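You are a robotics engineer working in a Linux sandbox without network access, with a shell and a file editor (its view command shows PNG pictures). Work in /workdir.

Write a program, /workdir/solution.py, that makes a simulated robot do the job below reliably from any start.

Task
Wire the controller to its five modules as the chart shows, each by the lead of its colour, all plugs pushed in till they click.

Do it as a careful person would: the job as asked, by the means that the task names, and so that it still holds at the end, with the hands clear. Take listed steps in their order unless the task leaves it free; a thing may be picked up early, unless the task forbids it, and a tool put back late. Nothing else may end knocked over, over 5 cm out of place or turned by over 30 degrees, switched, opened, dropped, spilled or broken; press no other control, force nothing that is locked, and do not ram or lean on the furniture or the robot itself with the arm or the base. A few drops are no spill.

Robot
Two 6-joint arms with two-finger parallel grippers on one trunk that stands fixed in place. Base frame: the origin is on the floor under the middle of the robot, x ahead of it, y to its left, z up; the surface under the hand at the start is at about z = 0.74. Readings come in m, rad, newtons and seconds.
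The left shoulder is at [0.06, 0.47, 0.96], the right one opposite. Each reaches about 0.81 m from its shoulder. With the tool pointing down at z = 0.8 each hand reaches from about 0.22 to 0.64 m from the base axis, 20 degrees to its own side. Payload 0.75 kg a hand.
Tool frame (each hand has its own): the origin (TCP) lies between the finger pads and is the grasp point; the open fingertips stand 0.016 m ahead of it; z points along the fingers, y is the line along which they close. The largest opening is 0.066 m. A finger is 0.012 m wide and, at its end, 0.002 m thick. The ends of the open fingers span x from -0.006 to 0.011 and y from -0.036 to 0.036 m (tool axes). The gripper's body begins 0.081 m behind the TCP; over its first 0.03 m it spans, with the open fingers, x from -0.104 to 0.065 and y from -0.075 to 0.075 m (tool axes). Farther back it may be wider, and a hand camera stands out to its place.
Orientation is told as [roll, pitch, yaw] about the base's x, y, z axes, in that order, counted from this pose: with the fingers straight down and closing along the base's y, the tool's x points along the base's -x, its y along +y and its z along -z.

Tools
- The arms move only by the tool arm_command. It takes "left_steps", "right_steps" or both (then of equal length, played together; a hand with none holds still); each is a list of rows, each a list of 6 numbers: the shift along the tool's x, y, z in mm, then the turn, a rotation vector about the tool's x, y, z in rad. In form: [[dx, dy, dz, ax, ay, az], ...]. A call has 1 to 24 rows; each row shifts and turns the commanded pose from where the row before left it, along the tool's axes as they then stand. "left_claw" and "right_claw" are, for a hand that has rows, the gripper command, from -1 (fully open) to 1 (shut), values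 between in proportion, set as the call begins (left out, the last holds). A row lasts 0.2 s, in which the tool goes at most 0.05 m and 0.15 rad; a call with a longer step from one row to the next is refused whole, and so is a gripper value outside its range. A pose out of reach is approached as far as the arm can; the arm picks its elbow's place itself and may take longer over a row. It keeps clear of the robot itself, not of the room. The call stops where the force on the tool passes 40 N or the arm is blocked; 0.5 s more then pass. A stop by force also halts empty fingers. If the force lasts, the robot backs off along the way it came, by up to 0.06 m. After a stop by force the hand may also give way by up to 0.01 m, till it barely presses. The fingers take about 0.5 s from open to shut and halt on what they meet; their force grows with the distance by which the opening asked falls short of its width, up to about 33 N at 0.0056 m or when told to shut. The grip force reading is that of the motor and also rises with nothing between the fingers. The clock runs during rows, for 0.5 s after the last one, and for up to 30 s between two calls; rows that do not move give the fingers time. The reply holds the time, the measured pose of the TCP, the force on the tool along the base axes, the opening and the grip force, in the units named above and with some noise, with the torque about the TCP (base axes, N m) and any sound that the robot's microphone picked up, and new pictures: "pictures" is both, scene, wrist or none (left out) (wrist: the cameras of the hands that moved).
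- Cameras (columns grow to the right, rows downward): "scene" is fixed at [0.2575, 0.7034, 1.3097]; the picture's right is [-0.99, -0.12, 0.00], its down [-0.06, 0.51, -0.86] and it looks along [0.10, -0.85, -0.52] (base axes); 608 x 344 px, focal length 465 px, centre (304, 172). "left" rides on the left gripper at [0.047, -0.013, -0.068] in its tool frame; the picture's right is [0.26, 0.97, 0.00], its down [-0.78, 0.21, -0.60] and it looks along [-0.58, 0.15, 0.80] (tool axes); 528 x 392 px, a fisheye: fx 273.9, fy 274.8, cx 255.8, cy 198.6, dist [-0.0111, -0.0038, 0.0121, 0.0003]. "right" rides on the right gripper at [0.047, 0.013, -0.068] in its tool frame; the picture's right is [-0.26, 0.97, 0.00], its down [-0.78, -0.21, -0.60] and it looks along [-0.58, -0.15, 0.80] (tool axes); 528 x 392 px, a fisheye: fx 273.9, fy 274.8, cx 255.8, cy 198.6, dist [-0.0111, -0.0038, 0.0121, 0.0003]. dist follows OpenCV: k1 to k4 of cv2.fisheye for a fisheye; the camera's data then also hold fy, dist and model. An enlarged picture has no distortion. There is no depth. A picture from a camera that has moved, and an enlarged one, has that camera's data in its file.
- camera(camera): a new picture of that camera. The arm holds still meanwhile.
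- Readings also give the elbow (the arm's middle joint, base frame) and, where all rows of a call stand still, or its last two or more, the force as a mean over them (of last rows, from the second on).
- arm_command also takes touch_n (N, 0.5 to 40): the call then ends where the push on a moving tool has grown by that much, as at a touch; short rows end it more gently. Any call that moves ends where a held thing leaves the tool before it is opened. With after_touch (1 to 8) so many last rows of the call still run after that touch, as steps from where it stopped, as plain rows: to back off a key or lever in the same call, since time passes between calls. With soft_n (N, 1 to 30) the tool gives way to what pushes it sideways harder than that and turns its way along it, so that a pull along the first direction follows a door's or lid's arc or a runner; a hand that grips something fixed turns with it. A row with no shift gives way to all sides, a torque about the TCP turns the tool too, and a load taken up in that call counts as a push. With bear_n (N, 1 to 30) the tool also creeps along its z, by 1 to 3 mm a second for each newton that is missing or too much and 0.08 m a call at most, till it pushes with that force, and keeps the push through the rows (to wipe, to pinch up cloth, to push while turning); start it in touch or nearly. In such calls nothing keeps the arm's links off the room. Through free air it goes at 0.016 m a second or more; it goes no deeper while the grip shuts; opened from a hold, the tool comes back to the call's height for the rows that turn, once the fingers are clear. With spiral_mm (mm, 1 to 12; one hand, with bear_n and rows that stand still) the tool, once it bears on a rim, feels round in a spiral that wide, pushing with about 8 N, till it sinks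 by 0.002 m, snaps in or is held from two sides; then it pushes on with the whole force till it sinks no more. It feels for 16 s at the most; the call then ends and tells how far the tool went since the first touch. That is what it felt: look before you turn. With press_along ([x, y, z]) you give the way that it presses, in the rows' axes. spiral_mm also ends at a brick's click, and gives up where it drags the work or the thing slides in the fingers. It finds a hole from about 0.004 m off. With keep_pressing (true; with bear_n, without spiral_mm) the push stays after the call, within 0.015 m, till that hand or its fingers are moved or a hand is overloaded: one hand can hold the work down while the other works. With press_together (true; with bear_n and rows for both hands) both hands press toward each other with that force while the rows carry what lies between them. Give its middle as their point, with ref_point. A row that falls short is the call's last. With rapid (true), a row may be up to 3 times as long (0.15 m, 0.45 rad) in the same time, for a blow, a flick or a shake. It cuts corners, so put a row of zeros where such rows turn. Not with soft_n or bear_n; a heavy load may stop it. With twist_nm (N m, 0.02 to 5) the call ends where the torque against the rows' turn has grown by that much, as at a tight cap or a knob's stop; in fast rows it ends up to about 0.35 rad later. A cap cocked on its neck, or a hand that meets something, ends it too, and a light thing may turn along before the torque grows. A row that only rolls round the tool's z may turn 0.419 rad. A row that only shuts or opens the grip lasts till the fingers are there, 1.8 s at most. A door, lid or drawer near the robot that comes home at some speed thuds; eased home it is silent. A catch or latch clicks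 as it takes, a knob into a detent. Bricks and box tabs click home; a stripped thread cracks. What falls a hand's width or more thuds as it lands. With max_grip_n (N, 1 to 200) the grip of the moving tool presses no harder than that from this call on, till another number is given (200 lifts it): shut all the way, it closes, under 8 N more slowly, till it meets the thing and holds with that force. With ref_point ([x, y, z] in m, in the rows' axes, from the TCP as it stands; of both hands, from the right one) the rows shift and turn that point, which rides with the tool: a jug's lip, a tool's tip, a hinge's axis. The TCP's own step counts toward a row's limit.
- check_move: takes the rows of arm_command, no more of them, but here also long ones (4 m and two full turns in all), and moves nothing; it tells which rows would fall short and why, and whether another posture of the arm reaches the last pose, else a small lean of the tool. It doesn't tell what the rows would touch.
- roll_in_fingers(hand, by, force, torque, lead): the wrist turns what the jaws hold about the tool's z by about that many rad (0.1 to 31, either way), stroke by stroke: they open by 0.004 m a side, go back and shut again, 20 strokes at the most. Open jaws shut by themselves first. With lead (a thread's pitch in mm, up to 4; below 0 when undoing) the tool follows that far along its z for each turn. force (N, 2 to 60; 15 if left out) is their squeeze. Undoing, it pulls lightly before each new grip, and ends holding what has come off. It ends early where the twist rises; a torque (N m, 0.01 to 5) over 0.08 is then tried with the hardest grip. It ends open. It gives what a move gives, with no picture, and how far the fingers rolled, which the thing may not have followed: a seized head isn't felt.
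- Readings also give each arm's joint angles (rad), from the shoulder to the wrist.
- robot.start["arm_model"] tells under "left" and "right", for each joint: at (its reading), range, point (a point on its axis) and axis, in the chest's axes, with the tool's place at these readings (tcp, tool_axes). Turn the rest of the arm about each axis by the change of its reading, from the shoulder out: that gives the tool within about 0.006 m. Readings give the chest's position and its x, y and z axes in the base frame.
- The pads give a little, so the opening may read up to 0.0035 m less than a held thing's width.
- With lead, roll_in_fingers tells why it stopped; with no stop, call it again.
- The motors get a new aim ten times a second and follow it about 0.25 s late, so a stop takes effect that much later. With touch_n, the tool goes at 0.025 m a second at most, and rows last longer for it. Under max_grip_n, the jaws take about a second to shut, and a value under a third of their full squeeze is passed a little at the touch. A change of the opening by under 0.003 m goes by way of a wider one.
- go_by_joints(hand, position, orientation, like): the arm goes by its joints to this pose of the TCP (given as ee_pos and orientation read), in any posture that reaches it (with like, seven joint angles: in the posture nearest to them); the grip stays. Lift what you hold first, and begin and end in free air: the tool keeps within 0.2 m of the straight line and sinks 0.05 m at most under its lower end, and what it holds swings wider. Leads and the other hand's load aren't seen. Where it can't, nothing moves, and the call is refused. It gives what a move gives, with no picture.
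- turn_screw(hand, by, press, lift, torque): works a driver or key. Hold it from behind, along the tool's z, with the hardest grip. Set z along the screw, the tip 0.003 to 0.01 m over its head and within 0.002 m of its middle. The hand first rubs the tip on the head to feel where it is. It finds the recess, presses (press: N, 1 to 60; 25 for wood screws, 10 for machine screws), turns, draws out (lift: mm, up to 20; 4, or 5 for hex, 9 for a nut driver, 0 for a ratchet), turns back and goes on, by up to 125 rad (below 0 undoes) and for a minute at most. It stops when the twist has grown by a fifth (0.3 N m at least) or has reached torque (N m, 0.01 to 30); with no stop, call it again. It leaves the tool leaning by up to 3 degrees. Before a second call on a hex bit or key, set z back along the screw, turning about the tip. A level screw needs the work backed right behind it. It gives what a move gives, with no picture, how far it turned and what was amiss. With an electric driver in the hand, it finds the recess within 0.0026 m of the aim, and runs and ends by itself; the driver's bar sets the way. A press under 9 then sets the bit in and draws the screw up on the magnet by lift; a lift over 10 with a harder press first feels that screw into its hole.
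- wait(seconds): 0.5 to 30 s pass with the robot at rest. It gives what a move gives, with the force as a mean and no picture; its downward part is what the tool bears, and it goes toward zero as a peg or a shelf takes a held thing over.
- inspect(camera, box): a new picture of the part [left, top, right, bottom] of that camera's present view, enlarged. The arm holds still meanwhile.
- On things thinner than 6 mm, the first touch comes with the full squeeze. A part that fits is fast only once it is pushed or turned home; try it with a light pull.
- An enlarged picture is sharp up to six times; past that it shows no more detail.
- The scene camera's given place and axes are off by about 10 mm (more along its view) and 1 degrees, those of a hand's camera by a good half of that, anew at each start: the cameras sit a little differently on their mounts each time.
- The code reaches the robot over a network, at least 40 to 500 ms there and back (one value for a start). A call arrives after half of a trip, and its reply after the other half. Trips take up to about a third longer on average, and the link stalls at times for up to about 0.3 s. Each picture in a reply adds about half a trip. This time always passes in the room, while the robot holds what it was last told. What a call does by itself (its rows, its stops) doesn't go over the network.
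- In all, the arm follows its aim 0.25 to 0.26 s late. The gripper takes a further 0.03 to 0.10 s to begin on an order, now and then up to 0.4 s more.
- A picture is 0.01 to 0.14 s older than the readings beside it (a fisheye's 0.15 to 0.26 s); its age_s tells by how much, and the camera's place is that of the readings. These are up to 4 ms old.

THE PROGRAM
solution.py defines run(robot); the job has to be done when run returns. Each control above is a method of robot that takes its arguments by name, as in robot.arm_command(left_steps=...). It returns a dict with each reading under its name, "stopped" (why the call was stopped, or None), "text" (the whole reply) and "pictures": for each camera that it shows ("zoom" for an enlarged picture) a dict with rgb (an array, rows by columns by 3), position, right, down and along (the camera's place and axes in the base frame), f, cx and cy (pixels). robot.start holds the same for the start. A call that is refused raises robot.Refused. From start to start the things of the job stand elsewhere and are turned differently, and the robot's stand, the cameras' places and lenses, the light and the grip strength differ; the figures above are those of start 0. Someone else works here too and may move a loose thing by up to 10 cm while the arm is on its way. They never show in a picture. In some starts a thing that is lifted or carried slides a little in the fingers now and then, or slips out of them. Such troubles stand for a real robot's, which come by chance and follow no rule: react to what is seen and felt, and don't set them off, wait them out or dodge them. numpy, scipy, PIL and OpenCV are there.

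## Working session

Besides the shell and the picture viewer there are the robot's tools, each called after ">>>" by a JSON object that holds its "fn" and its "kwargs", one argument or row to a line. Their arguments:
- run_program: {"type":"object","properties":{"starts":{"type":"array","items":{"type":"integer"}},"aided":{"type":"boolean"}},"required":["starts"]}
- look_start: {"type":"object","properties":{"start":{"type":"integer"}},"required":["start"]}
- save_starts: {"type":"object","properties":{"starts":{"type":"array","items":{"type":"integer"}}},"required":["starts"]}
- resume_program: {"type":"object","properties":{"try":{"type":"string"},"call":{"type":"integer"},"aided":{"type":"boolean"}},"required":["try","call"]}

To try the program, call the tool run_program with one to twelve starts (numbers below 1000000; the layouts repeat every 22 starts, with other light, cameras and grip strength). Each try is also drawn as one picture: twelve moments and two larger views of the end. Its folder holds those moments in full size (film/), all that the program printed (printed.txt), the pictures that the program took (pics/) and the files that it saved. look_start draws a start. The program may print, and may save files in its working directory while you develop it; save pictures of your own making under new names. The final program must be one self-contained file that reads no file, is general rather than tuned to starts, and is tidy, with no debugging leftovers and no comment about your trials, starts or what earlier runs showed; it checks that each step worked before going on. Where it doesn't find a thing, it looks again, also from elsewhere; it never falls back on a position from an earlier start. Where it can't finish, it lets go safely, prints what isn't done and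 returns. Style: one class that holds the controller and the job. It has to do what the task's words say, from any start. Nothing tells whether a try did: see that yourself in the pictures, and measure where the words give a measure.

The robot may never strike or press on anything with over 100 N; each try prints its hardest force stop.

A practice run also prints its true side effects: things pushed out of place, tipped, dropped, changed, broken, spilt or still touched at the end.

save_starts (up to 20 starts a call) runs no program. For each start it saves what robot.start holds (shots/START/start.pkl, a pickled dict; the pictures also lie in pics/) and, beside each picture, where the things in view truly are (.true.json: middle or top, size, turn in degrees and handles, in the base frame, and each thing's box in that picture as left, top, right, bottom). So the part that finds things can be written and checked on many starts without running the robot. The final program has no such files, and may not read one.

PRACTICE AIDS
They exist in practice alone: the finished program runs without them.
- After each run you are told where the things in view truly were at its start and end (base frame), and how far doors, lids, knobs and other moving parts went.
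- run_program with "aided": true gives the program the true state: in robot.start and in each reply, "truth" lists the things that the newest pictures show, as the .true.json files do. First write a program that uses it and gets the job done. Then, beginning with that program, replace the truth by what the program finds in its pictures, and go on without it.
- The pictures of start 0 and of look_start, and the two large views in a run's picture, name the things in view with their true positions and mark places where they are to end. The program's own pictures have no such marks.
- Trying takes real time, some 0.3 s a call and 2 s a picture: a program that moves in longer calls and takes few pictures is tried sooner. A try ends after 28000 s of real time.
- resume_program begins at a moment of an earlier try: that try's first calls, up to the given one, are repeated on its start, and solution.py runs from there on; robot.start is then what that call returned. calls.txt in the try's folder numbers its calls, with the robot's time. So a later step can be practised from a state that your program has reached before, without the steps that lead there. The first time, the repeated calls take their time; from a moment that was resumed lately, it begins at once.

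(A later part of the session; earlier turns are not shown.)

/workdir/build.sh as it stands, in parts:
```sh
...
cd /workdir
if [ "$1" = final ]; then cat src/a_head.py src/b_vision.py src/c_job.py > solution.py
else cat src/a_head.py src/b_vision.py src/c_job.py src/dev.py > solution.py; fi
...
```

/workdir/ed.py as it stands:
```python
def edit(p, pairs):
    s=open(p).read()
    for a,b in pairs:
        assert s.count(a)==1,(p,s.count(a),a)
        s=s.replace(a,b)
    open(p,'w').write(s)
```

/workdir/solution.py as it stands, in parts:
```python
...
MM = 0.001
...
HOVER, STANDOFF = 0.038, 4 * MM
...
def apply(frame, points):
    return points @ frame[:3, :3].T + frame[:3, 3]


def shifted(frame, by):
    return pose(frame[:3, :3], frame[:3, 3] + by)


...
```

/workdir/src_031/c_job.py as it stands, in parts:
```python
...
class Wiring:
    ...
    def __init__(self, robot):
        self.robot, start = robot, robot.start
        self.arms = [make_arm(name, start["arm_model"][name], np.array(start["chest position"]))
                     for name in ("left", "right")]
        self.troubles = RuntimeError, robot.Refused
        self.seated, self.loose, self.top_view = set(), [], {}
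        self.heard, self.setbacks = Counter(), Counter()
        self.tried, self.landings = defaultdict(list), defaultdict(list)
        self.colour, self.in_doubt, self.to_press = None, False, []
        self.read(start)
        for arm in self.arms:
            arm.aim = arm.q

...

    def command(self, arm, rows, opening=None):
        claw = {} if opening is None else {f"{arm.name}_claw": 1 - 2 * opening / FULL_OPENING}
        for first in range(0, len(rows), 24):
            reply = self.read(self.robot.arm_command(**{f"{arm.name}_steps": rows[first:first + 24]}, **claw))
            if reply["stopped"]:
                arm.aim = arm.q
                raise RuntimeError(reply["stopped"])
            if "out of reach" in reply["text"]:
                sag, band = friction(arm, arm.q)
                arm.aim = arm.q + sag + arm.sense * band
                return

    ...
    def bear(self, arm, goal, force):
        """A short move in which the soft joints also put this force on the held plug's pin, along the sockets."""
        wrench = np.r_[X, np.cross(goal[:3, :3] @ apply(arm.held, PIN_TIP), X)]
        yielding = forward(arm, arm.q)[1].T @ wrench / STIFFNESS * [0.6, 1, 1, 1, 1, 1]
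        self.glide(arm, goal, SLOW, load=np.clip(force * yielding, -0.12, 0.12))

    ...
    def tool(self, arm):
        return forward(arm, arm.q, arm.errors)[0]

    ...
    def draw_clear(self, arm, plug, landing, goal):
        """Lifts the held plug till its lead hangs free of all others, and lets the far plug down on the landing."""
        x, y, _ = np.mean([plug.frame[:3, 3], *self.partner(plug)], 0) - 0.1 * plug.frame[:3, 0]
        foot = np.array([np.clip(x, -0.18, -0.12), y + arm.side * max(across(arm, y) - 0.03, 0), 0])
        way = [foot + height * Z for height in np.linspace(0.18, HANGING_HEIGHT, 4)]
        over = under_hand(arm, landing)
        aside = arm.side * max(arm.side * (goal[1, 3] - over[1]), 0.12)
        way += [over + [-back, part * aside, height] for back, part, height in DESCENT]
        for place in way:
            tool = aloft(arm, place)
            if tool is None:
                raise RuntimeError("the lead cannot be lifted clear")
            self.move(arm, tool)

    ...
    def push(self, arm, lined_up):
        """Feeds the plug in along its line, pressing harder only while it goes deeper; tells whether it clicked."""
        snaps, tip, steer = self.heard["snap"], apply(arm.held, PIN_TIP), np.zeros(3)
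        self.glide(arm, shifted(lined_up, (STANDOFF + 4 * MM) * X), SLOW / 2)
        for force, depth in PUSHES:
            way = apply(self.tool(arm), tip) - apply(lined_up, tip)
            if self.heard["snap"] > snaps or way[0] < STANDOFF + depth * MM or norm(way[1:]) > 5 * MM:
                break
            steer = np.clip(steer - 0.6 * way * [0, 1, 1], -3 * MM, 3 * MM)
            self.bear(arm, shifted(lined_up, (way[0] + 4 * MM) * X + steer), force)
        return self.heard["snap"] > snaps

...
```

```bash
cd /workdir && python3 - <<'EOF'
from ed import edit
edit('src/c_job.py',[
('way = [foot + height * Z','path = [foot + height * Z'),
('way += [over + [-back','path += [over + [-back'),
('for place in way:\n            tool','for place in path:\n            tool'),
('''            way = apply(self.tool(arm), tip) - apply(lined_up, tip)
            if self.heard["snap"] > snaps or way[0] < STANDOFF + depth * MM or norm(way[1:]) > 5 * MM:
                break
            steer = np.clip(steer - 0.6 * way * [0, 1, 1], -3 * MM, 3 * MM)
            self.bear(arm, shifted(lined_up, (way[0] + 4 * MM) * X + steer), force)''',
'''            gone = apply(self.tool(arm), tip) - apply(lined_up, tip)
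            if self.heard["snap"] > snaps or gone[0] < STANDOFF + depth * MM or norm(gone[1:]) > 5 * MM:
                break
            steer = np.clip(steer - 0.6 * gone * [0, 1, 1], -3 * MM, 3 * MM)
            self.bear(arm, shifted(lined_up, (gone[0] + 4 * MM) * X + steer), force)'''),
('self.troubles = RuntimeError, robot.Refused','self.troubles = RuntimeError, np.linalg.LinAlgError, robot.Refused'),
('''    def command(self, arm, rows, opening=None):
''','''    def command(self, arm, rows, opening=None):
        """Sends rows to an arm. A stop is a failure; a row that falls short ends the move where the arm has got to."""
'''),
])
import random
random.seed(7)
L=list(range(22));random.shuffle(L)
print([random.randrange(100,45000)*22+l for l in L+L[:2]])
EOF
sh build.sh final && awk 'length>120{print FILENAME": "FNR": "length}' solution.py; sed -n '/    def partner/,$p' solution.py; md5sum solution.py
```

```text
[324065, 911433, 906838, 842769, 91395, 834276, 846449, 574131, 73684, 320954, 69357, 804798, 194202, 419738, 606505, 210177, 781751, 172020, 825331, 446964, 809978, 985500, 262773, 150783]
    def partner(self, plug):
        """Where the other end of a plug's lead is, as a list of one place or none."""
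        return ([socket_place(name) for name in CHART[plug.colour] if name in self.seated]
                + [other.frame[:3, 3] for other in self.loose if other.colour == plug.colour and other is not plug])[:1]

    def spots(self, colour, name, partner, cost):
        """Places to lay a plug, best first: cheap, roomy, near its partner and on the way to its socket."""
        points = SPOTS[:, None] + PLUG_LINE[:, :1] * SPOT_AXES[:, None]
        bare = (self.top_view["bench"] > 0.4) | (cv2.dilate(self.top_view[colour], np.ones((3, 3))) > 0.3)
        room = cv2.distanceTransform(bare.astype(np.uint8), cv2.DIST_L2, 3) * CELL
        cost += 0.1 * ramp(sample(room, (points[:, 1:-1, 1::-1] - CELLS[0, 0, 1::-1]) / CELL).min(1), 0.03, 0.002)
        cost += 2 * np.maximum(self.arms[0].errors[9] + STAND + 0.11 - SPOTS[:, 0], 0)
        for other in self.loose:
            if other.colour != colour:
                distance = norm(points[:, :, None, :2] - apply(other.frame, PLUG_LINE)[:, :2], axis=-1).min((1, 2))
                cost += 0.3 * ramp(distance, 0.05, 0.016)
        for place in partner:
            distance = norm(SPOTS - place, axis=1)
            cost += 2 * np.maximum(distance - 0.3, 0) + 5 * np.maximum(0.07 - distance, 0)
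        if name:
            taker = self.nearer_arm(SOCKETS[name] * MM)
            cost += 0.45 * abs(SPOTS[:, 1] - SOCKETS[name] * MM)
            cost += 10 * np.maximum(overreach(taker, SPOTS, SPOT_AXES, grip_frame(20)) + 0.02, 0)
        return (lying(*SPOTS[best, :2], SPOT_YAWS[best]) for best in np.argsort(cost)[:1500])

    def free_spot(self, colour, origin, arm, grip, name, partner):
        """Where to lay a plug that comes from the origin, so that its cable trails behind it."""
        trail = SPOTS - apply(origin, -0.17 * X)
        cost = (0.4 * norm(SPOTS - origin[:3, 3], axis=1) + 0.4 * np.maximum(0.17 - norm(trail, axis=1), 0)
                + 0.12 * (1 - (unit(trail) * SPOT_AXES).sum(1)) + 0.01 * abs(SPOT_YAWS)
                + 10 * np.maximum(overreach(arm, SPOTS, SPOT_AXES, grip), 0))
        for spot in self.spots(colour, name, partner, cost):
            if self.can_hold(arm, spot, grip) and (not name or any(
                    way.socket for way in self.ways(spot, [name], TILTS[:2]))):
                return spot
        raise RuntimeError("there is no room for the plug")

    def landing(self, colour, arm, partner):
        """Where to let down the far plug of a hanging lead: toward the other arm, on the way to its socket."""
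        x, y, _ = SPOTS.T
        cost = (0.6 * abs(x + 0.13) + 10 * np.maximum(x + 0.125, 0) + 1.5 * np.maximum(-0.18 - x, 0)
                + 2 * np.maximum(abs(y + 0.03) - 0.24, 0) + 10 * np.maximum(across(arm, y) - 0.035, 0)
                + 10 * abs(SPOT_YAWS))
        for earlier in self.landings[colour]:
            cost += 0.1 * ramp(norm(SPOTS - earlier[:3, 3], axis=1), 0.05, 0)
        for place in partner:
            cost += 2 * np.maximum(0.07 - arm.side * (place[1] - y), 0)
        for spot in self.spots(colour, CHART[colour][arm.side < 0], partner, cost):
            if aloft(arm, under_hand(arm, spot) + HANGING_HEIGHT * Z) is not None:
                return spot
        raise RuntimeError("there is no room for the lead")

    def next_colour(self):
        """The lead to work on: one that is begun, else the first of the order in which the fewest plugs get covered."""
        left = [colour for colour in CHART if self.open_sockets(colour)]
        covers = [(colour, plug.colour, cover(colour, plug.frame)) for colour in left for plug in self.loose]

        def trouble(order):
            ranks = [(len(self.open_sockets(colour)), self.setbacks[colour] // 2, colour != self.colour)
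                     for colour in order]
            return ranks, sum(harm for over, under, harm in covers if order.index(over) < order.index(under))

        return min(itertools.permutations(left), key=trouble)[0]

    def next_plug(self, colour):
        """The plug of this lead that is clearest and easiest to take, and has been tried least."""
        def ease(plug):
            ways = self.ways(plug.frame, self.open_sockets(colour))
            tries = sum(norm(place - plug.frame[:3, 3]) < 0.03 for place in self.tried[colour])
            handiness = max((bool(way.socket) - abs(way.grip[2, 0] - 0.34) for way in ways), default=-2)
            covered = sum(cover(other, plug.frame) for other in CHART if not self.open_sockets(other))
            return 3 * plug.score + handiness - 1.5 * tries - 0.6 * covered

        plugs = [plug for plug in self.loose if plug.colour == colour]
        if not plugs:
            self.in_doubt |= self.setbacks[colour] % 4 == 1
            raise RuntimeError(f"no {colour} plug was found")
        return max(plugs, key=ease)

    def handle(self, plug):
        """Puts a plug into a socket of its lead or, failing that, where the next attempt is easier."""
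        colour, sockets = plug.colour, self.open_sockets(plug.colour)
        self.tried[colour].append(plug.frame[:3, 3])
        if not self.ways(plug.frame) or self.setbacks[colour] % 4 == 2:
            self.pull_out(plug)
            self.setbacks[colour] += 1
            return
        way = self.hover(plug, self.setbacks[colour] // len(sockets), sockets)
        arm, goal = way.arm, at_socket(way.socket, 0) if way.socket else None
        if len(sockets) == 1:
            if not way.socket:
                goal = self.free_spot(colour, levelled(plug.frame), arm, way.grip, sockets[0], self.partner(plug))
            self.pick(way, plug)
        else:
            landing = self.landing(colour, arm, [goal[:3, 3]] if way.socket else [])
            if not way.socket:
                beside = lying(-0.13, landing[1, 3] + 0.09 * arm.side, 0)
                goal = self.free_spot(colour, beside, arm, way.grip, None, [landing[:3, 3]])
            self.pick(way, plug)
            self.landings[colour].append(landing)
            self.draw_clear(arm, plug, landing, goal)
        if way.socket:
            self.insert(arm, way.socket)
            self.setbacks[colour] = 0
        else:
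            self.lay_down(arm, goal)

    def advance(self):
        """One step of the job."""
        if self.in_doubt:
            strays = self.check_sockets()
            self.in_doubt = bool(strays)
            if strays:
                self.colour = strays[0].colour
                self.unplug(strays[0])
        elif len(self.seated) < len(SOCKETS):
            self.to_press = list(SOCKETS) * PRESS_TRIES
            self.wire()
        else:
            self.press_home(self.to_press.pop(0))

    def wire(self):
        """Surveys the bench and handles one plug."""
        self.survey()
        colour = self.colour = self.next_colour()
        if len(self.open_sockets(colour)) == 1 and self.setbacks[colour] > 3:
            # The loose end cannot be had: the lead is unplugged and lifted out afresh.
            self.seated -= set(CHART[colour])
            self.setbacks[colour], self.in_doubt = 0, True
        else:
            self.handle(self.next_plug(colour))
            self.in_doubt |= len(self.seated) == len(SOCKETS)

    def put_back(self, arm):
        """Lays the held plug down in a free place."""
        if apply(self.tool(arm) @ arm.held, PIN_TIP)[0] > -8 * MM and self.tool(arm)[2, 3] > 0.025:
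            self.move(arm, shifted(self.tool(arm), -0.025 * X))
        level = levelled(self.tool(arm) @ arm.held)
        arm.held = grip_frame(np.clip(np.degrees(np.arcsin(arm.held[2, 0])), 0, 36))
        origin = shifted(level, min(-0.13 - level[0, 3], 0) * X)
        self.lay_down(arm, self.free_spot(arm.plug.colour, origin, arm, arm.held, None, self.partner(arm.plug)))

    def clear_hands(self):
        """Lays down what a hand still holds, and parks the hands; each step is tried whatever became of the last."""
        for arm in self.arms:
            steps = [self.put_back] if arm.plug and arm.opening > 0.009 else []
            for step in steps + ([] if arm.resting else [self.let_go, self.rest]):
                with contextlib.suppress(*self.troubles):
                    step(arm)

    def attempt(self, step):
        """Runs one step; if it fails, says why and clears the hands."""
        try:
            step()
        except self.troubles as reason:
            print(f"Setback: {reason}")
            self.setbacks[self.colour] += 1
            self.in_doubt |= len(self.seated) == len(SOCKETS)
            self.clear_hands()

    def ready(self):
        return all(arm.sightings for arm in self.arms)

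    def prepare(self):
        for arm in self.arms:
            self.rest(arm)
        for arm in self.arms:
            if not arm.sightings:
                self.calibrate(arm)

    def done(self):
        return len(self.seated) == len(SOCKETS) and not self.in_doubt and not self.to_press

    def work(self):
        for _ in range(3):
            if not self.ready():
                self.attempt(self.prepare)
        for _ in range(MOST_STEPS):
            if self.ready() and not self.done():
                self.attempt(self.advance)
        self.clear_hands()
        missing = ", ".join(f"{name} ({colour})" for colour in CHART for name in self.open_sockets(colour))
        print("All ten plugs have clicked in." if self.done() else f"Not done: {missing or 'the last check'}.")


def run(robot):
    Wiring(robot).work()
14cf1db00632d6add5000f75a59d8a4d  solution.py
```

>>> {"fn": "run_program", "kwargs": {
  "starts": [324065,911433,906838,842769,91395,834276,846449,574131,73684,320954,69357,804798]
}}

```text
start 324065: the program ran to its end; ended at 877 s after 558 calls; force stops 0; side effects: none; picture: runs/032_start324065/film.png
truly, at the start (base frame, m): green lead middle [0.364, 0.194, 0.743]; green plug middle [0.478, 0.178, 0.747], turned -112.0 degrees; green plug middle [0.458, 0.128, 0.747], turned -112.0 degrees; white lead middle [0.328, -0.056, 0.745]; white plug middle [0.432, -0.006, 0.747], turned -78.0 degrees; white plug middle [0.443, -0.059, 0.747], turned -80.0 degrees; black lead middle [0.398, -0.094, 0.743]; black plug middle [0.503, -0.141, 0.747], turned -128.0 degrees; black plug middle [0.47, -0.184, 0.747], turned -128.0 degrees; yellow lead middle [0.321, 0.292, 0.743]; yellow plug middle [0.434, 0.314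, 0.747], turned -93.0 degrees; yellow plug middle [0.431, 0.26, 0.747], turned -93.0 degrees; red lead middle [0.357, 0.066, 0.743]; red plug middle [0.471, 0.086, 0.747], turned -94.0 degrees; red plug middle [0.467, 0.032, 0.747], turned -94.0 degrees; top cover middle [0.433, -0.305, 0.747], turned -90.0 degrees
truly, at the end (base frame, m): green lead middle [0.407, 0.211, 0.769]; green plug middle [0.507, 0.13, 0.781], turned 94.0 degrees; green plug middle [0.508, 0.305, 0.781], turned -90.0 degrees; white lead middle [0.4, 0.203, 0.762]; white plug middle [0.508, 0.24, 0.782], turned -90.0 degrees; white plug middle [0.508, 0.17, 0.782], turned -89.0 degrees; black lead middle [0.405, -0.047, 0.757]; black plug middle [0.508, 0.01, 0.782], turned -89.0 degrees; black plug middle [0.508, -0.058, 0.782], turned -91.0 degrees; yellow lead middle [0.41, -0.013, 0.761]; yellow plug middle [0.508, 0.09, 0.782], turned -89.0 degrees; yellow plug middle [0.508, -0.12, 0.782], turned -90.0 degrees; red lead middle [0.414, -0.067, 0.762]; red plug middle [0.507, 0.05, 0.781], turned -90.0 degrees; red plug middle [0.508, -0.182, 0.782], turned -90.0 degrees; lamp core middle [0.343, -0.405, 0.752], turned -90.0 degrees
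All ten plugs have clicked in.

start 911433: the program ran to its end; ended at 1088 s after 671 calls; force stops 0; side effects: none; picture: runs/032_start911433/film.png
truly, at the start (base frame, m): green lead middle [0.289, 0.084, 0.744]; green plug middle [0.401, 0.104, 0.748], turned -88.0 degrees; green plug middle [0.4, 0.052, 0.747], turned -93.0 degrees; white lead middle [0.308, -0.14, 0.743]; white plug middle [0.418, -0.107, 0.747], turned -87.0 degrees; white plug middle [0.42, -0.162, 0.747], turned -87.0 degrees; black lead middle [0.332, -0.306, 0.743]; black plug middle [0.439, -0.263, 0.747], turned -82.0 degrees; black plug middle [0.446, -0.317, 0.747], turned -82.0 degrees; yellow lead middle [0.336, 0.143, 0.743]; yellow plug middle [0.416, 0.226, 0.747], turned -59.0 degrees; yellow plug middle [0.445, 0.179, 0.747], turned -59.0 degrees; red lead middle [0.304, -0.016, 0.743]; red plug middle [0.416, 0.011, 0.747], turned -90.0 degrees; red plug middle [0.416, -0.043, 0.747], turned -90.0 degrees; top cover middle [0.433, -0.405, 0.747], turned -90.0 degrees
truly, at the end (base frame, m): green lead middle [0.406, 0.114, 0.768]; green plug middle [0.507, 0.029, 0.781], turned 93.0 degrees; green plug middle [0.508, 0.205, 0.782], turned -90.0 degrees; white lead middle [0.402, 0.121, 0.768]; white plug middle [0.508, 0.14, 0.782], turned -90.0 degrees; white plug middle [0.508, 0.07, 0.782], turned 90.0 degrees; black lead middle [0.402, -0.139, 0.757]; black plug middle [0.508, -0.09, 0.782], turned -91.0 degrees; black plug middle [0.508, -0.158, 0.782], turned -90.0 degrees; yellow lead middle [0.435, -0.117, 0.767]; yellow plug middle [0.507, -0.22, 0.781], turned -90.0 degrees; yellow plug middle [0.508, -0.01, 0.782], turned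 -90.0 degrees; red lead middle [0.414, -0.166, 0.762]; red plug middle [0.508, -0.05, 0.781], turned -89.0 degrees; red plug middle [0.508, -0.281, 0.782], turned -92.0 degrees; divider disc middle [0.348, -0.43, 0.747], turned -90.0 degrees
All ten plugs have clicked in.

start 906838: the program ran to its end; ended at 1271 s after 676 calls; force stops 0; side effects: none; picture: runs/032_start906838/film.png
truly, at the start (base frame, m): green lead middle [0.282, 0.155, 0.743]; green plug middle [0.393, 0.185, 0.747], turned -88.0 degrees; green plug middle [0.394, 0.131, 0.747], turned -88.0 degrees; white lead middle [0.314, -0.015, 0.743]; white plug middle [0.428, -0.002, 0.747], turned -97.0 degrees; white plug middle [0.421, -0.056, 0.747], turned -97.0 degrees; black lead middle [0.255, -0.116, 0.743]; black plug middle [0.368, -0.093, 0.747], turned -92.0 degrees; black plug middle [0.366, -0.147, 0.747], turned -92.0 degrees; yellow lead middle [0.312, 0.322, 0.743]; yellow plug middle [0.425, 0.303, 0.747], turned -114.0 degrees; yellow plug middle [0.404, 0.253, 0.747], turned -114.0 degrees; red lead middle [0.32, 0.059, 0.743]; red plug middle [0.429, 0.095, 0.747], turned -85.0 degrees; red plug middle [0.433, 0.041, 0.747], turned -85.0 degrees; top cover middle [0.433, -0.305, 0.747], turned -90.0 degrees
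truly, at the end (base frame, m): green lead middle [0.406, 0.211, 0.782]; green plug middle [0.508, 0.13, 0.782], turned 91.0 degrees; green plug middle [0.508, 0.305, 0.782], turned -89.0 degrees; white lead middle [0.407, 0.198, 0.768]; white plug middle [0.508, 0.17, 0.782], turned 90.0 degrees; white plug middle [0.508, 0.24, 0.782], turned -90.0 degrees; black lead middle [0.406, -0.028, 0.762]; black plug middle [0.508, -0.058, 0.782], turned -91.0 degrees; black plug middle [0.508, 0.01, 0.782], turned -86.0 degrees; yellow lead middle [0.409, -0.014, 0.766]; yellow plug middle [0.507, 0.089, 0.781], turned -88.0 degrees; yellow plug middle [0.508, -0.12, 0.782], turned -91.0 degrees; red lead middle [0.415, -0.065, 0.761]; red plug middle [0.508, 0.05, 0.782], turned -89.0 degrees; red plug middle [0.508, -0.182, 0.782], turned -91.0 degrees; lamp core middle [0.343, -0.405, 0.752], turned -90.0 degrees
Setback: the plug is out of reach
All ten plugs have clicked in.

start 842769: the program ran to its end; ended at 1240 s after 690 calls; force stops 0; side effects: none; picture: runs/032_start842769/film.png
truly, at the start (base frame, m): green lead middle [0.273, 0.178, 0.743]; green plug middle [0.384, 0.205, 0.747], turned -90.0 degrees; green plug middle [0.384, 0.15, 0.747], turned -90.0 degrees; white lead middle [0.373, -0.016, 0.743]; white plug middle [0.486, -0.038, 0.747], turned -114.0 degrees; white plug middle [0.463, -0.087, 0.747], turned -114.0 degrees; black lead middle [0.355, -0.152, 0.743]; black plug middle [0.469, -0.155, 0.747], turned -105.0 degrees; black plug middle [0.455, -0.207, 0.747], turned -105.0 degrees; yellow lead middle [0.274, 0.273, 0.743]; yellow plug middle [0.38, 0.319, 0.747], turned -80.0 degrees; yellow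 plug middle [0.389, 0.265, 0.747], turned -80.0 degrees; red lead middle [0.31, 0.037, 0.744]; red plug middle [0.41, 0.094, 0.747], turned -72.0 degrees; red plug middle [0.425, 0.044, 0.748], turned -79.0 degrees; divider disc middle [0.348, -0.33, 0.747], turned -90.0 degrees
truly, at the end (base frame, m): green lead middle [0.405, 0.214, 0.771]; green plug middle [0.507, 0.13, 0.781], turned 94.0 degrees; green plug middle [0.507, 0.305, 0.781], turned -89.0 degrees; white lead middle [0.402, 0.189, 0.761]; white plug middle [0.508, 0.24, 0.782], turned -90.0 degrees; white plug middle [0.507, 0.17, 0.782], turned -88.0 degrees; black lead middle [0.404, -0.043, 0.756]; black plug middle [0.508, 0.01, 0.782], turned -89.0 degrees; black plug middle [0.508, -0.058, 0.782], turned -90.0 degrees; yellow lead middle [0.41, -0.014, 0.76]; yellow plug middle [0.507, 0.09, 0.781], turned -89.0 degrees; yellow plug middle [0.508, -0.119, 0.781], turned -91.0 degrees; red lead middle [0.414, -0.067, 0.762]; red plug middle [0.508, 0.05, 0.782], turned -89.0 degrees; red plug middle [0.508, -0.182, 0.781], turned -90.0 degrees; lamp core middle [0.343, -0.405, 0.752], turned -90.0 degrees
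Setback: the plug does not sit in the fingers as it should
Setback: a cable has caught on the plug
All ten plugs have clicked in.

start 91395: the program ran to its end; ended at 1122 s after 671 calls; force stops 0; side effects: none; picture: runs/032_start91395/film.png
truly, at the start (base frame, m): green lead middle [0.358, 0.079, 0.743]; green plug middle [0.455, 0.142, 0.747], turned -71.0 degrees; green plug middle [0.473, 0.091, 0.747], turned -71.0 degrees; white lead middle [0.353, -0.097, 0.743]; white plug middle [0.466, -0.071, 0.747], turned -88.0 degrees; white plug middle [0.463, -0.119, 0.747], turned -97.0 degrees; black lead middle [0.345, -0.156, 0.744]; black plug middle [0.455, -0.189, 0.747], turned -114.0 degrees; black plug middle [0.43, -0.231, 0.747], turned -120.0 degrees; yellow lead middle [0.296, 0.163, 0.743]; yellow plug middle [0.369, 0.252, 0.747], turned -53.0 degrees; yellow plug middle [0.401, 0.208, 0.747], turned -53.0 degrees; red lead middle [0.328, -0.008, 0.743]; red plug middle [0.441, 0.017, 0.747], turned -91.0 degrees; red plug middle [0.439, -0.037, 0.747], turned -91.0 degrees; divider disc middle [0.348, -0.38, 0.747], turned -90.0 degrees
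truly, at the end (base frame, m): green lead middle [0.406, 0.166, 0.759]; green plug middle [0.507, 0.255, 0.781], turned -89.0 degrees; green plug middle [0.507, 0.079, 0.781], turned -88.0 degrees; white lead middle [0.399, 0.155, 0.764]; white plug middle [0.508, 0.119, 0.781], turned 90.0 degrees; white plug middle [0.508, 0.19, 0.781], turned 90.0 degrees; black lead middle [0.423, -0.113, 0.769]; black plug middle [0.507, -0.107, 0.781], turned -91.0 degrees; black plug middle [0.508, -0.04, 0.782], turned -90.0 degrees; yellow lead middle [0.41, -0.065, 0.763]; yellow plug middle [0.507, 0.039, 0.781], turned -89.0 degrees; yellow plug middle [0.508, -0.17, 0.781], turned 87.0 degrees; red lead middle [0.415, -0.117, 0.758]; red plug middle [0.508, 0.0, 0.782], turned -89.0 degrees; red plug middle [0.508, -0.232, 0.781], turned -91.0 degrees; divider disc middle [0.348, -0.38, 0.747], turned -90.0 degrees
Setback: the plug is not where it was seen
Setback: the plug does not sit in the fingers as it should
All ten plugs have clicked in.

start 834276: the program ran to its end; ended at 1272 s after 804 calls; force stops 0; side effects: none; picture: runs/032_start834276/film.png
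truly, at the start (base frame, m): green lead middle [0.294, 0.223, 0.743]; green plug middle [0.407, 0.201, 0.747], turned -115.0 degrees; green plug middle [0.384, 0.152, 0.747], turned -115.0 degrees; white lead middle [0.289, -0.08, 0.743]; white plug middle [0.395, -0.037, 0.747], turned -82.0 degrees; white plug middle [0.403, -0.091, 0.747], turned -82.0 degrees; black lead middle [0.28, -0.165, 0.743]; black plug middle [0.389, -0.129, 0.747], turned -85.0 degrees; black plug middle [0.393, -0.183, 0.747], turned -85.0 degrees; yellow lead middle [0.318, 0.373, 0.739]; yellow plug middle [0.426, 0.333, 0.747], turned -125.0 degrees; yellow plug middle [0.395, 0.289, 0.747], turned -125.0 degrees; red lead middle [0.355, 0.123, 0.743]; red plug middle [0.471, 0.104, 0.747], turned -122.0 degrees; red plug middle [0.443, 0.058, 0.747], turned -122.0 degrees; divider disc middle [0.348, -0.33, 0.747], turned -90.0 degrees
truly, at the end (base frame, m): green lead middle [0.406, 0.219, 0.759]; green plug middle [0.508, 0.305, 0.782], turned -90.0 degrees; green plug middle [0.508, 0.13, 0.782], turned -89.0 degrees; white lead middle [0.399, 0.209, 0.76]; white plug middle [0.508, 0.24, 0.782], turned -90.0 degrees; white plug middle [0.507, 0.17, 0.782], turned -88.0 degrees; black lead middle [0.436, -0.011, 0.765]; black plug middle [0.507, 0.011, 0.782], turned -94.0 degrees; yellow lead middle [0.41, -0.012, 0.76]; yellow plug middle [0.508, 0.09, 0.781], turned -90.0 degrees; red lead middle [0.42, -0.06, 0.765]; red plug middle [0.508, -0.182, 0.782], turned 89.0 degrees; red plug middle [0.508, 0.05, 0.782], turned -89.0 degrees; lamp core middle [0.343, -0.405, 0.752], turned -90.0 degrees; divider disc middle [0.348, -0.33, 0.747], turned -90.0 degrees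; lamp core middle [0.348, -0.465, 0.752], turned -90.0 degrees
Setback: the fingers did not close on the plug alone
Setback: a cable has caught on the plug
Setback: the plug is out of reach
All ten plugs have clicked in.

start 846449: the program ran to its end; ended at 925 s after 585 calls; force stops 0; side effects: none; picture: runs/032_start846449/film.png
truly, at the start (base frame, m): green lead middle [0.293, 0.235, 0.745]; green plug middle [0.403, 0.203, 0.747], turned -115.0 degrees; green plug middle [0.377, 0.157, 0.747], turned -119.0 degrees; white lead middle [0.304, -0.004, 0.743]; white plug middle [0.419, -0.01, 0.747], turned -107.0 degrees; white plug middle [0.403, -0.062, 0.747], turned -107.0 degrees; black lead middle [0.359, -0.142, 0.743]; black plug middle [0.472, -0.165, 0.747], turned -115.0 degrees; black plug middle [0.449, -0.214, 0.747], turned -115.0 degrees; yellow lead middle [0.285, 0.285, 0.744]; yellow plug middle [0.39, 0.333, 0.747], turned -81.0 degrees; yellow plug middle [0.398, 0.281, 0.747], turned -80.0 degrees; red lead middle [0.277, 0.082, 0.743]; red plug middle [0.389, 0.106, 0.747], turned -92.0 degrees; red plug middle [0.388, 0.052, 0.747], turned -92.0 degrees; top cover middle [0.433, -0.305, 0.747], turned -90.0 degrees
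truly, at the end (base frame, m): green lead middle [0.406, 0.218, 0.765]; green plug middle [0.508, 0.13, 0.781], turned 92.0 degrees; green plug middle [0.508, 0.305, 0.782], turned 91.0 degrees; white lead middle [0.399, 0.21, 0.759]; white plug middle [0.508, 0.24, 0.782], turned -89.0 degrees; white plug middle [0.507, 0.169, 0.781], turned -88.0 degrees; black lead middle [0.403, -0.026, 0.767]; black plug middle [0.508, -0.057, 0.782], turned -91.0 degrees; black plug middle [0.507, 0.009, 0.781], turned -78.0 degrees; yellow lead middle [0.41, -0.018, 0.772]; yellow plug middle [0.508, -0.12, 0.782], turned 90.0 degrees; yellow plug middle [0.508, 0.09, 0.782], turned -89.0 degrees; red lead middle [0.415, -0.067, 0.759]; red plug middle [0.507, 0.049, 0.781], turned -89.0 degrees; red plug middle [0.508, -0.182, 0.782], turned -91.0 degrees; lamp core middle [0.343, -0.405, 0.752], turned -90.0 degrees
All ten plugs have clicked in.

start 574131: the program ran to its end; ended at 1081 s after 639 calls; force stops 0; side effects: none; picture: runs/032_start574131/film.png
truly, at the start (base frame, m): green lead middle [0.297, 0.035, 0.743]; green plug middle [0.396, 0.092, 0.747], turned -74.0 degrees; green plug middle [0.412, 0.041, 0.747], turned -74.0 degrees; white lead middle [0.311, -0.136, 0.743]; white plug middle [0.422, -0.106, 0.747], turned -87.0 degrees; white plug middle [0.421, -0.143, 0.747], turned -79.0 degrees; black lead middle [0.379, -0.219, 0.743]; black plug middle [0.486, -0.26, 0.747], turned -125.0 degrees; black plug middle [0.456, -0.305, 0.747], turned -124.0 degrees; yellow lead middle [0.382, 0.136, 0.743]; yellow plug middle [0.488, 0.128, 0.747], turned -96.0 degrees; yellow plug middle [0.483, 0.074, 0.747], turned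 -96.0 degrees; red lead middle [0.306, -0.037, 0.743]; red plug middle [0.416, -0.004, 0.747], turned -87.0 degrees; red plug middle [0.419, -0.058, 0.747], turned -87.0 degrees; top cover middle [0.433, -0.405, 0.747], turned -90.0 degrees
truly, at the end (base frame, m): green lead middle [0.406, 0.119, 0.76]; green plug middle [0.508, 0.205, 0.782], turned -90.0 degrees; green plug middle [0.508, 0.03, 0.782], turned -90.0 degrees; white lead middle [0.4, 0.111, 0.767]; white plug middle [0.508, 0.07, 0.782], turned 90.0 degrees; white plug middle [0.508, 0.14, 0.782], turned 91.0 degrees; black lead middle [0.399, -0.125, 0.76]; black plug middle [0.508, -0.089, 0.782], turned -91.0 degrees; black plug middle [0.508, -0.158, 0.782], turned -91.0 degrees; yellow lead middle [0.412, -0.109, 0.761]; yellow plug middle [0.508, -0.01, 0.782], turned -89.0 degrees; yellow plug middle [0.508, -0.219, 0.782], turned -92.0 degrees; red lead middle [0.417, -0.163, 0.767]; red plug middle [0.508, -0.282, 0.782], turned -91.0 degrees; red plug middle [0.507, -0.05, 0.781], turned 91.0 degrees; divider disc middle [0.348, -0.43, 0.747], turned -90.0 degrees
All ten plugs have clicked in.

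start 73684: the program ran to its end; ended at 1347 s after 759 calls; force stops 0; side effects: none; picture: runs/032_start73684/film.png
truly, at the start (base frame, m): green lead middle [0.267, 0.116, 0.744]; green plug middle [0.371, 0.176, 0.748], turned -73.0 degrees; green plug middle [0.381, 0.094, 0.748], turned -83.0 degrees; white lead middle [0.258, -0.046, 0.743]; white plug middle [0.36, 0.006, 0.747], turned -77.0 degrees; white plug middle [0.373, -0.046, 0.747], turned -77.0 degrees; black lead middle [0.375, -0.068, 0.743]; black plug middle [0.484, -0.024, 0.747], turned -111.0 degrees; black plug middle [0.465, -0.074, 0.747], turned -111.0 degrees; yellow lead middle [0.376, 0.156, 0.744]; yellow plug middle [0.463, 0.231, 0.747], turned -64.0 degrees; yellow plug middle [0.489, 0.181, 0.747], turned -64.0 degrees; red lead middle [0.366, 0.112, 0.744]; red plug middle [0.481, 0.135, 0.748], turned -91.0 degrees; red plug middle [0.475, 0.082, 0.747], turned -88.0 degrees; top cover middle [0.433, -0.305, 0.747], turned -90.0 degrees
truly, at the end (base frame, m): green lead middle [0.406, 0.218, 0.762]; green plug middle [0.508, 0.13, 0.781], turned 90.0 degrees; green plug middle [0.508, 0.305, 0.781], turned 90.0 degrees; white lead middle [0.399, 0.212, 0.759]; white plug middle [0.507, 0.24, 0.781], turned -89.0 degrees; white plug middle [0.508, 0.17, 0.781], turned -89.0 degrees; black lead middle [0.417, -0.07, 0.763]; black plug middle [0.507, 0.009, 0.781], turned -90.0 degrees; black plug middle [0.508, -0.058, 0.782], turned -91.0 degrees; yellow lead middle [0.411, -0.016, 0.763]; yellow plug middle [0.507, 0.089, 0.782], turned -88.0 degrees; yellow plug middle [0.508, -0.12, 0.782], turned -90.0 degrees; red lead middle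 [0.414, -0.067, 0.763]; red plug middle [0.508, 0.05, 0.782], turned -89.0 degrees; red plug middle [0.508, -0.182, 0.782], turned -91.0 degrees; lamp core middle [0.343, -0.405, 0.752], turned -90.0 degrees
Setback: a cable has caught on the plug
Setback: the plug is out of reach
All ten plugs have clicked in.

start 320954: the program ran to its end; ended at 1141 s after 570 calls; force stops 0; side effects: none; picture: runs/032_start320954/film.png
truly, at the start (base frame, m): green lead middle [0.303, 0.22, 0.743]; green plug middle [0.418, 0.208, 0.747], turned -109.0 degrees; green plug middle [0.4, 0.157, 0.747], turned -109.0 degrees; white lead middle [0.353, -0.034, 0.743]; white plug middle [0.467, -0.022, 0.747], turned -98.0 degrees; white plug middle [0.46, -0.075, 0.747], turned -98.0 degrees; black lead middle [0.282, -0.177, 0.743]; black plug middle [0.38, -0.118, 0.747], turned -72.0 degrees; black plug middle [0.397, -0.17, 0.747], turned -72.0 degrees; yellow lead middle [0.3, 0.344, 0.743]; yellow plug middle [0.415, 0.331, 0.747], turned -110.0 degrees; yellow plug middle [0.396, 0.28, 0.747], turned -110.0 degrees; red lead middle [0.355, 0.101, 0.743]; red plug middle [0.469, 0.084, 0.747], turned -112.0 degrees; red plug middle [0.449, 0.034, 0.747], turned -112.0 degrees; top cover middle [0.433, -0.305, 0.747], turned -90.0 degrees
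truly, at the end (base frame, m): green lead middle [0.412, 0.21, 0.765]; green plug middle [0.507, 0.13, 0.781], turned 101.0 degrees; green plug middle [0.507, 0.305, 0.781], turned -89.0 degrees; white lead middle [0.4, 0.216, 0.761]; white plug middle [0.508, 0.24, 0.782], turned -90.0 degrees; white plug middle [0.507, 0.17, 0.781], turned -88.0 degrees; black lead middle [0.4, -0.034, 0.759]; black plug middle [0.508, 0.01, 0.781], turned -90.0 degrees; black plug middle [0.508, -0.058, 0.781], turned -90.0 degrees; yellow lead middle [0.409, -0.014, 0.763]; yellow plug middle [0.507, 0.09, 0.781], turned -90.0 degrees; yellow plug middle [0.508, -0.12, 0.782], turned -90.0 degrees; red lead middle [0.415, -0.067, 0.759]; red plug middle [0.507, 0.05, 0.781], turned -90.0 degrees; red plug middle [0.508, -0.182, 0.782], turned -91.0 degrees; lamp core middle [0.343, -0.405, 0.752], turned -90.0 degrees
All ten plugs have clicked in.

start 69357: the program ran to its end; ended at 1087 s after 650 calls; force stops 0; side effects: none; picture: runs/032_start69357/film.png
truly, at the start (base frame, m): green lead middle [0.307, 0.147, 0.744]; green plug middle [0.42, 0.143, 0.747], turned -109.0 degrees; green plug middle [0.409, 0.086, 0.747], turned -104.0 degrees; white lead middle [0.308, -0.143, 0.746]; white plug middle [0.41, -0.105, 0.747], turned 115.0 degrees; white plug middle [0.416, -0.153, 0.748], turned 79.0 degrees; black lead middle [0.342, -0.191, 0.743]; black plug middle [0.455, -0.17, 0.747], turned -93.0 degrees; black plug middle [0.452, -0.224, 0.747], turned -93.0 degrees; yellow lead middle [0.316, 0.213, 0.743]; yellow plug middle [0.404, 0.285, 0.747], turned -63.0 degrees; yellow plug middle [0.43, 0.237, 0.747], turned -65.0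 degrees; red lead middle [0.352, -0.029, 0.743]; red plug middle [0.453, 0.026, 0.747], turned -74.0 degrees; red plug middle [0.466, -0.026, 0.747], turned -79.0 degrees; top cover middle [0.433, -0.355, 0.747], turned -90.0 degrees
truly, at the end (base frame, m): green lead middle [0.407, 0.163, 0.766]; green plug middle [0.508, 0.08, 0.782], turned 91.0 degrees; green plug middle [0.508, 0.255, 0.782], turned -89.0 degrees; white lead middle [0.405, 0.165, 0.771]; white plug middle [0.507, 0.119, 0.781], turned 94.0 degrees; white plug middle [0.508, 0.19, 0.782], turned 90.0 degrees; black lead middle [0.4, -0.079, 0.766]; black plug middle [0.508, -0.108, 0.782], turned -90.0 degrees; black plug middle [0.508, -0.04, 0.781], turned 88.0 degrees; yellow lead middle [0.41, -0.06, 0.763]; yellow plug middle [0.508, 0.04, 0.782], turned -89.0 degrees; yellow plug middle [0.508, -0.169, 0.782], turned -92.0 degrees; red lead middle [0.415, -0.117, 0.761]; red plug middle [0.508, 0.0, 0.782], turned -91.0 degrees; red plug middle [0.508, -0.232, 0.781], turned -90.0 degrees; divider disc middle [0.348, -0.38, 0.747], turned -90.0 degrees
All ten plugs have clicked in.

start 804798: the program ran to its end; ended at 1141 s after 612 calls; force stops 0; side effects: none; picture: runs/032_start804798/film.png
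truly, at the start (base frame, m): green lead middle [0.365, 0.175, 0.743]; green plug middle [0.467, 0.23, 0.747], turned -74.0 degrees; green plug middle [0.478, 0.177, 0.747], turned -75.0 degrees; white lead middle [0.356, 0.019, 0.743]; white plug middle [0.473, 0.024, 0.747], turned -109.0 degrees; white plug middle [0.455, -0.027, 0.747], turned -109.0 degrees; black lead middle [0.293, -0.127, 0.743]; black plug middle [0.387, -0.061, 0.747], turned -68.0 degrees; black plug middle [0.407, -0.111, 0.747], turned -68.0 degrees; yellow lead middle [0.269, 0.315, 0.743]; yellow plug middle [0.371, 0.367, 0.747], turned -77.0 degrees; yellow plug middle [0.383, 0.314, 0.747], turned -77.0 degrees; red lead middle [0.3, 0.132, 0.744]; red plug middle [0.412, 0.108, 0.748], turned -112.0 degrees; red plug middle [0.39, 0.06, 0.747], turned -116.0 degrees; top cover middle [0.433, -0.255, 0.747], turned -90.0 degrees
truly, at the end (base frame, m): green lead middle [0.41, 0.26, 0.762]; green plug middle [0.507, 0.18, 0.781], turned 93.0 degrees; green plug middle [0.507, 0.355, 0.781], turned -90.0 degrees; white lead middle [0.399, 0.26, 0.761]; white plug middle [0.507, 0.29, 0.781], turned -90.0 degrees; white plug middle [0.507, 0.22, 0.781], turned -89.0 degrees; black lead middle [0.4, 0.016, 0.76]; black plug middle [0.508, 0.06, 0.782], turned -90.0 degrees; black plug middle [0.508, -0.008, 0.782], turned -90.0 degrees; yellow lead middle [0.41, 0.037, 0.765]; yellow plug middle [0.508, 0.14, 0.781], turned -89.0 degrees; yellow plug middle [0.508, -0.07, 0.782], turned -91.0 degrees; red lead middle [0.416, -0.015, 0.761]; red plug middle [0.507, -0.131, 0.781], turned 89.0 degrees; red plug middle [0.508, 0.1, 0.781], turned -89.0 degrees; lamp core middle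 [0.343, -0.355, 0.752], turned -90.0 degrees
All ten plugs have clicked in.
```

```bash
cd /workdir && md5sum solution.py && ls runs | tail -30 && ls runs/032_start834276 runs/032_start834276/film && cat runs/032_start834276/printed.txt | tail -40
```

```text
14cf1db00632d6add5000f75a59d8a4d  solution.py
030_start118
030_start121
030_start124
030_start127
030_start129
030_start130
031_start135
031_start137
031_start138
031_start141
031_start142
031_start144
031_start145
031_start147
031_start148
031_start150
031_start151
031_start153
032_start320954
032_start324065
032_start574131
032_start69357
032_start73684
032_start804798
032_start834276
032_start842769
032_start846449
032_start906838
032_start911433
032_start91395
runs/032_start834276:
calls.txt
film
film.png
pics
printed.txt
solution.py

runs/032_start834276/film:
00_0s.png
01_53s.png
02_89s.png
03_144s.png
04_203s.png
05_318s.png
06_441s.png
07_642s.png
08_755s.png
09_930s.png
10_1085s.png
11_1272s.png
Setback: the fingers did not close on the plug alone
Setback: a cable has caught on the plug
Setback: the plug is out of reach
All ten plugs have clicked in.
```

View /workdir/runs/032_start834276/film.png

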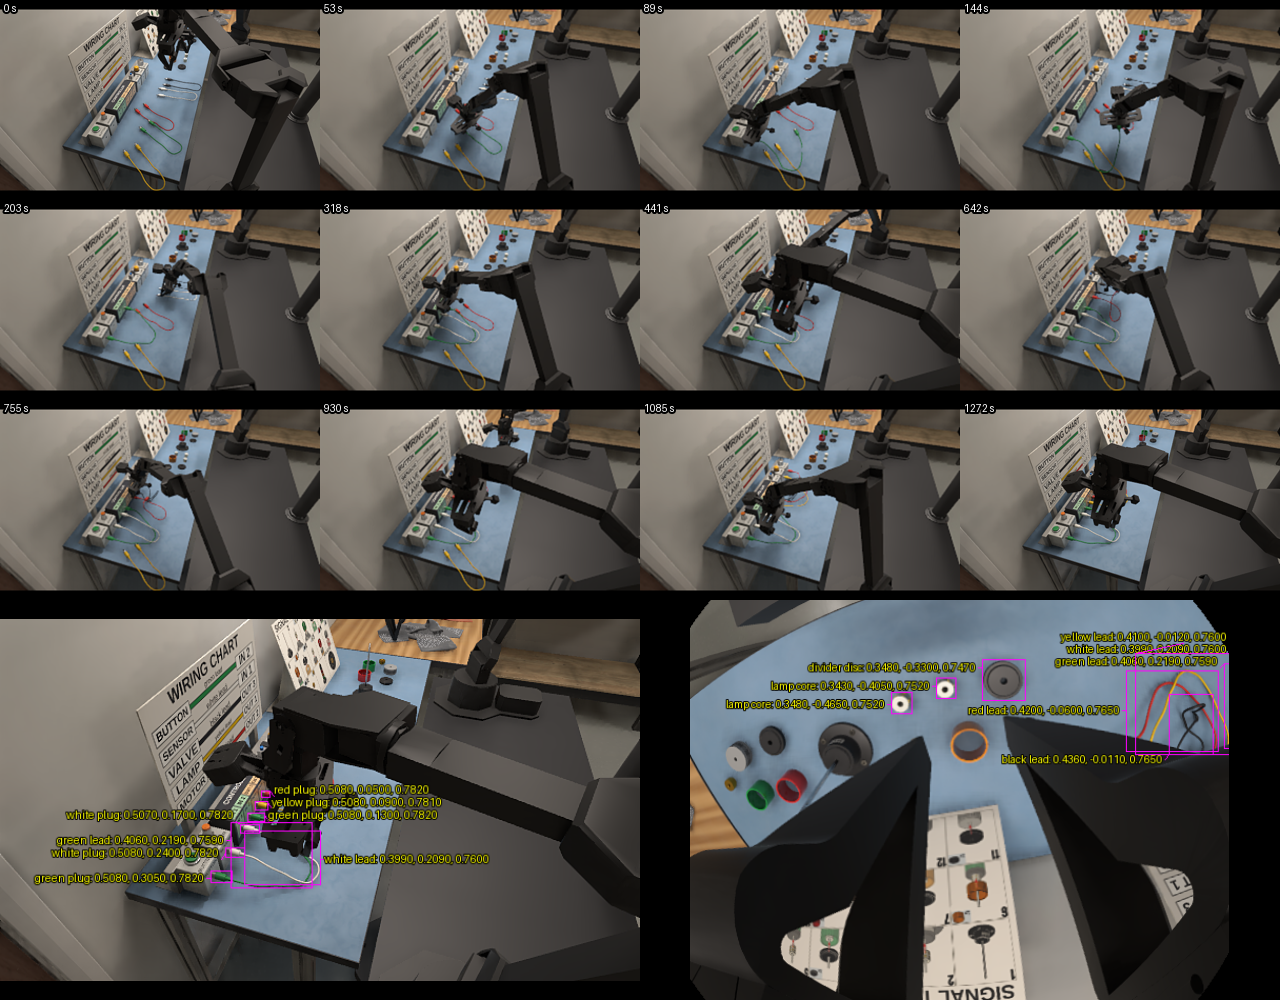

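```bash
cd /workdir && ls runs/032_start834276/pics | tail -30; tail -60 runs/032_start834276/calls.txt | cut -c1-220
```

```text
736_zoom.json
736_zoom.png
738_left.json
738_left.png
739_zoom.json
739_zoom.png
741_left.json
741_left.png
742_zoom.json
742_zoom.png
746_zoom.json
746_zoom.png
757_zoom.json
757_zoom.png
769_zoom.json
769_zoom.png
780_zoom.json
780_zoom.png
792_zoom.json
792_zoom.png
803_zoom.json
803_zoom.png
816_zoom.json
816_zoom.png
828_zoom.json
828_zoom.png
843_zoom.json
843_zoom.png
853_zoom.json
853_zoom.png
745 1177.3 s arm_command
746 1178.6 s arm_command
747 1179.8 s arm_command
748 1181.4 s arm_command
749 1184.2 s arm_command
750 1186.3 s arm_command
751 1187.5 s arm_command
752 1189.0 s arm_command
753 1190.9 s arm_command
754 1192.3 s arm_command
755 1194.7 s arm_command
756 1194.8 s inspect
757 1196.8 s arm_command
758 1198.5 s arm_command
759 1201.1 s arm_command
760 1203.2 s arm_command
761 1204.7 s arm_command
762 1206.1 s arm_command
763 1207.9 s arm_command
764 1210.2 s go_by_joints
765 1213.2 s arm_command
766 1215.6 s arm_command
767 1215.7 s inspect
768 1217.5 s arm_command
769 1218.7 s arm_command
770 1219.9 s arm_command
771 1221.1 s arm_command
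772 1222.7 s arm_command
773 1225.1 s arm_command
774 1227.1 s arm_command
775 1228.3 s arm_command
776 1229.7 s arm_command
777 1231.5 s arm_command
778 1233.0 s arm_command
779 1235.4 s arm_command
780 1236.6 s arm_command
781 1237.8 s arm_command
782 1237.9 s inspect
783 1239.6 s arm_command
784 1241.2 s arm_command
785 1243.6 s arm_command
786 1245.5 s arm_command
787 1246.5 s arm_command
788 1248.0 s arm_command
789 1249.8 s arm_command
790 1251.3 s arm_command
791 1253.5 s arm_command
792 1253.6 s inspect
793 1255.3 s arm_command
794 1256.5 s arm_command
795 1257.8 s arm_command
796 1259.0 s arm_command
797 1261.0 s arm_command
798 1263.2 s arm_command
799 1264.8 s arm_command
800 1265.8 s arm_command
801 1267.3 s arm_command
802 1269.1 s arm_command
803 1270.5 s arm_command
804 1272.3 s go_by_joints
```

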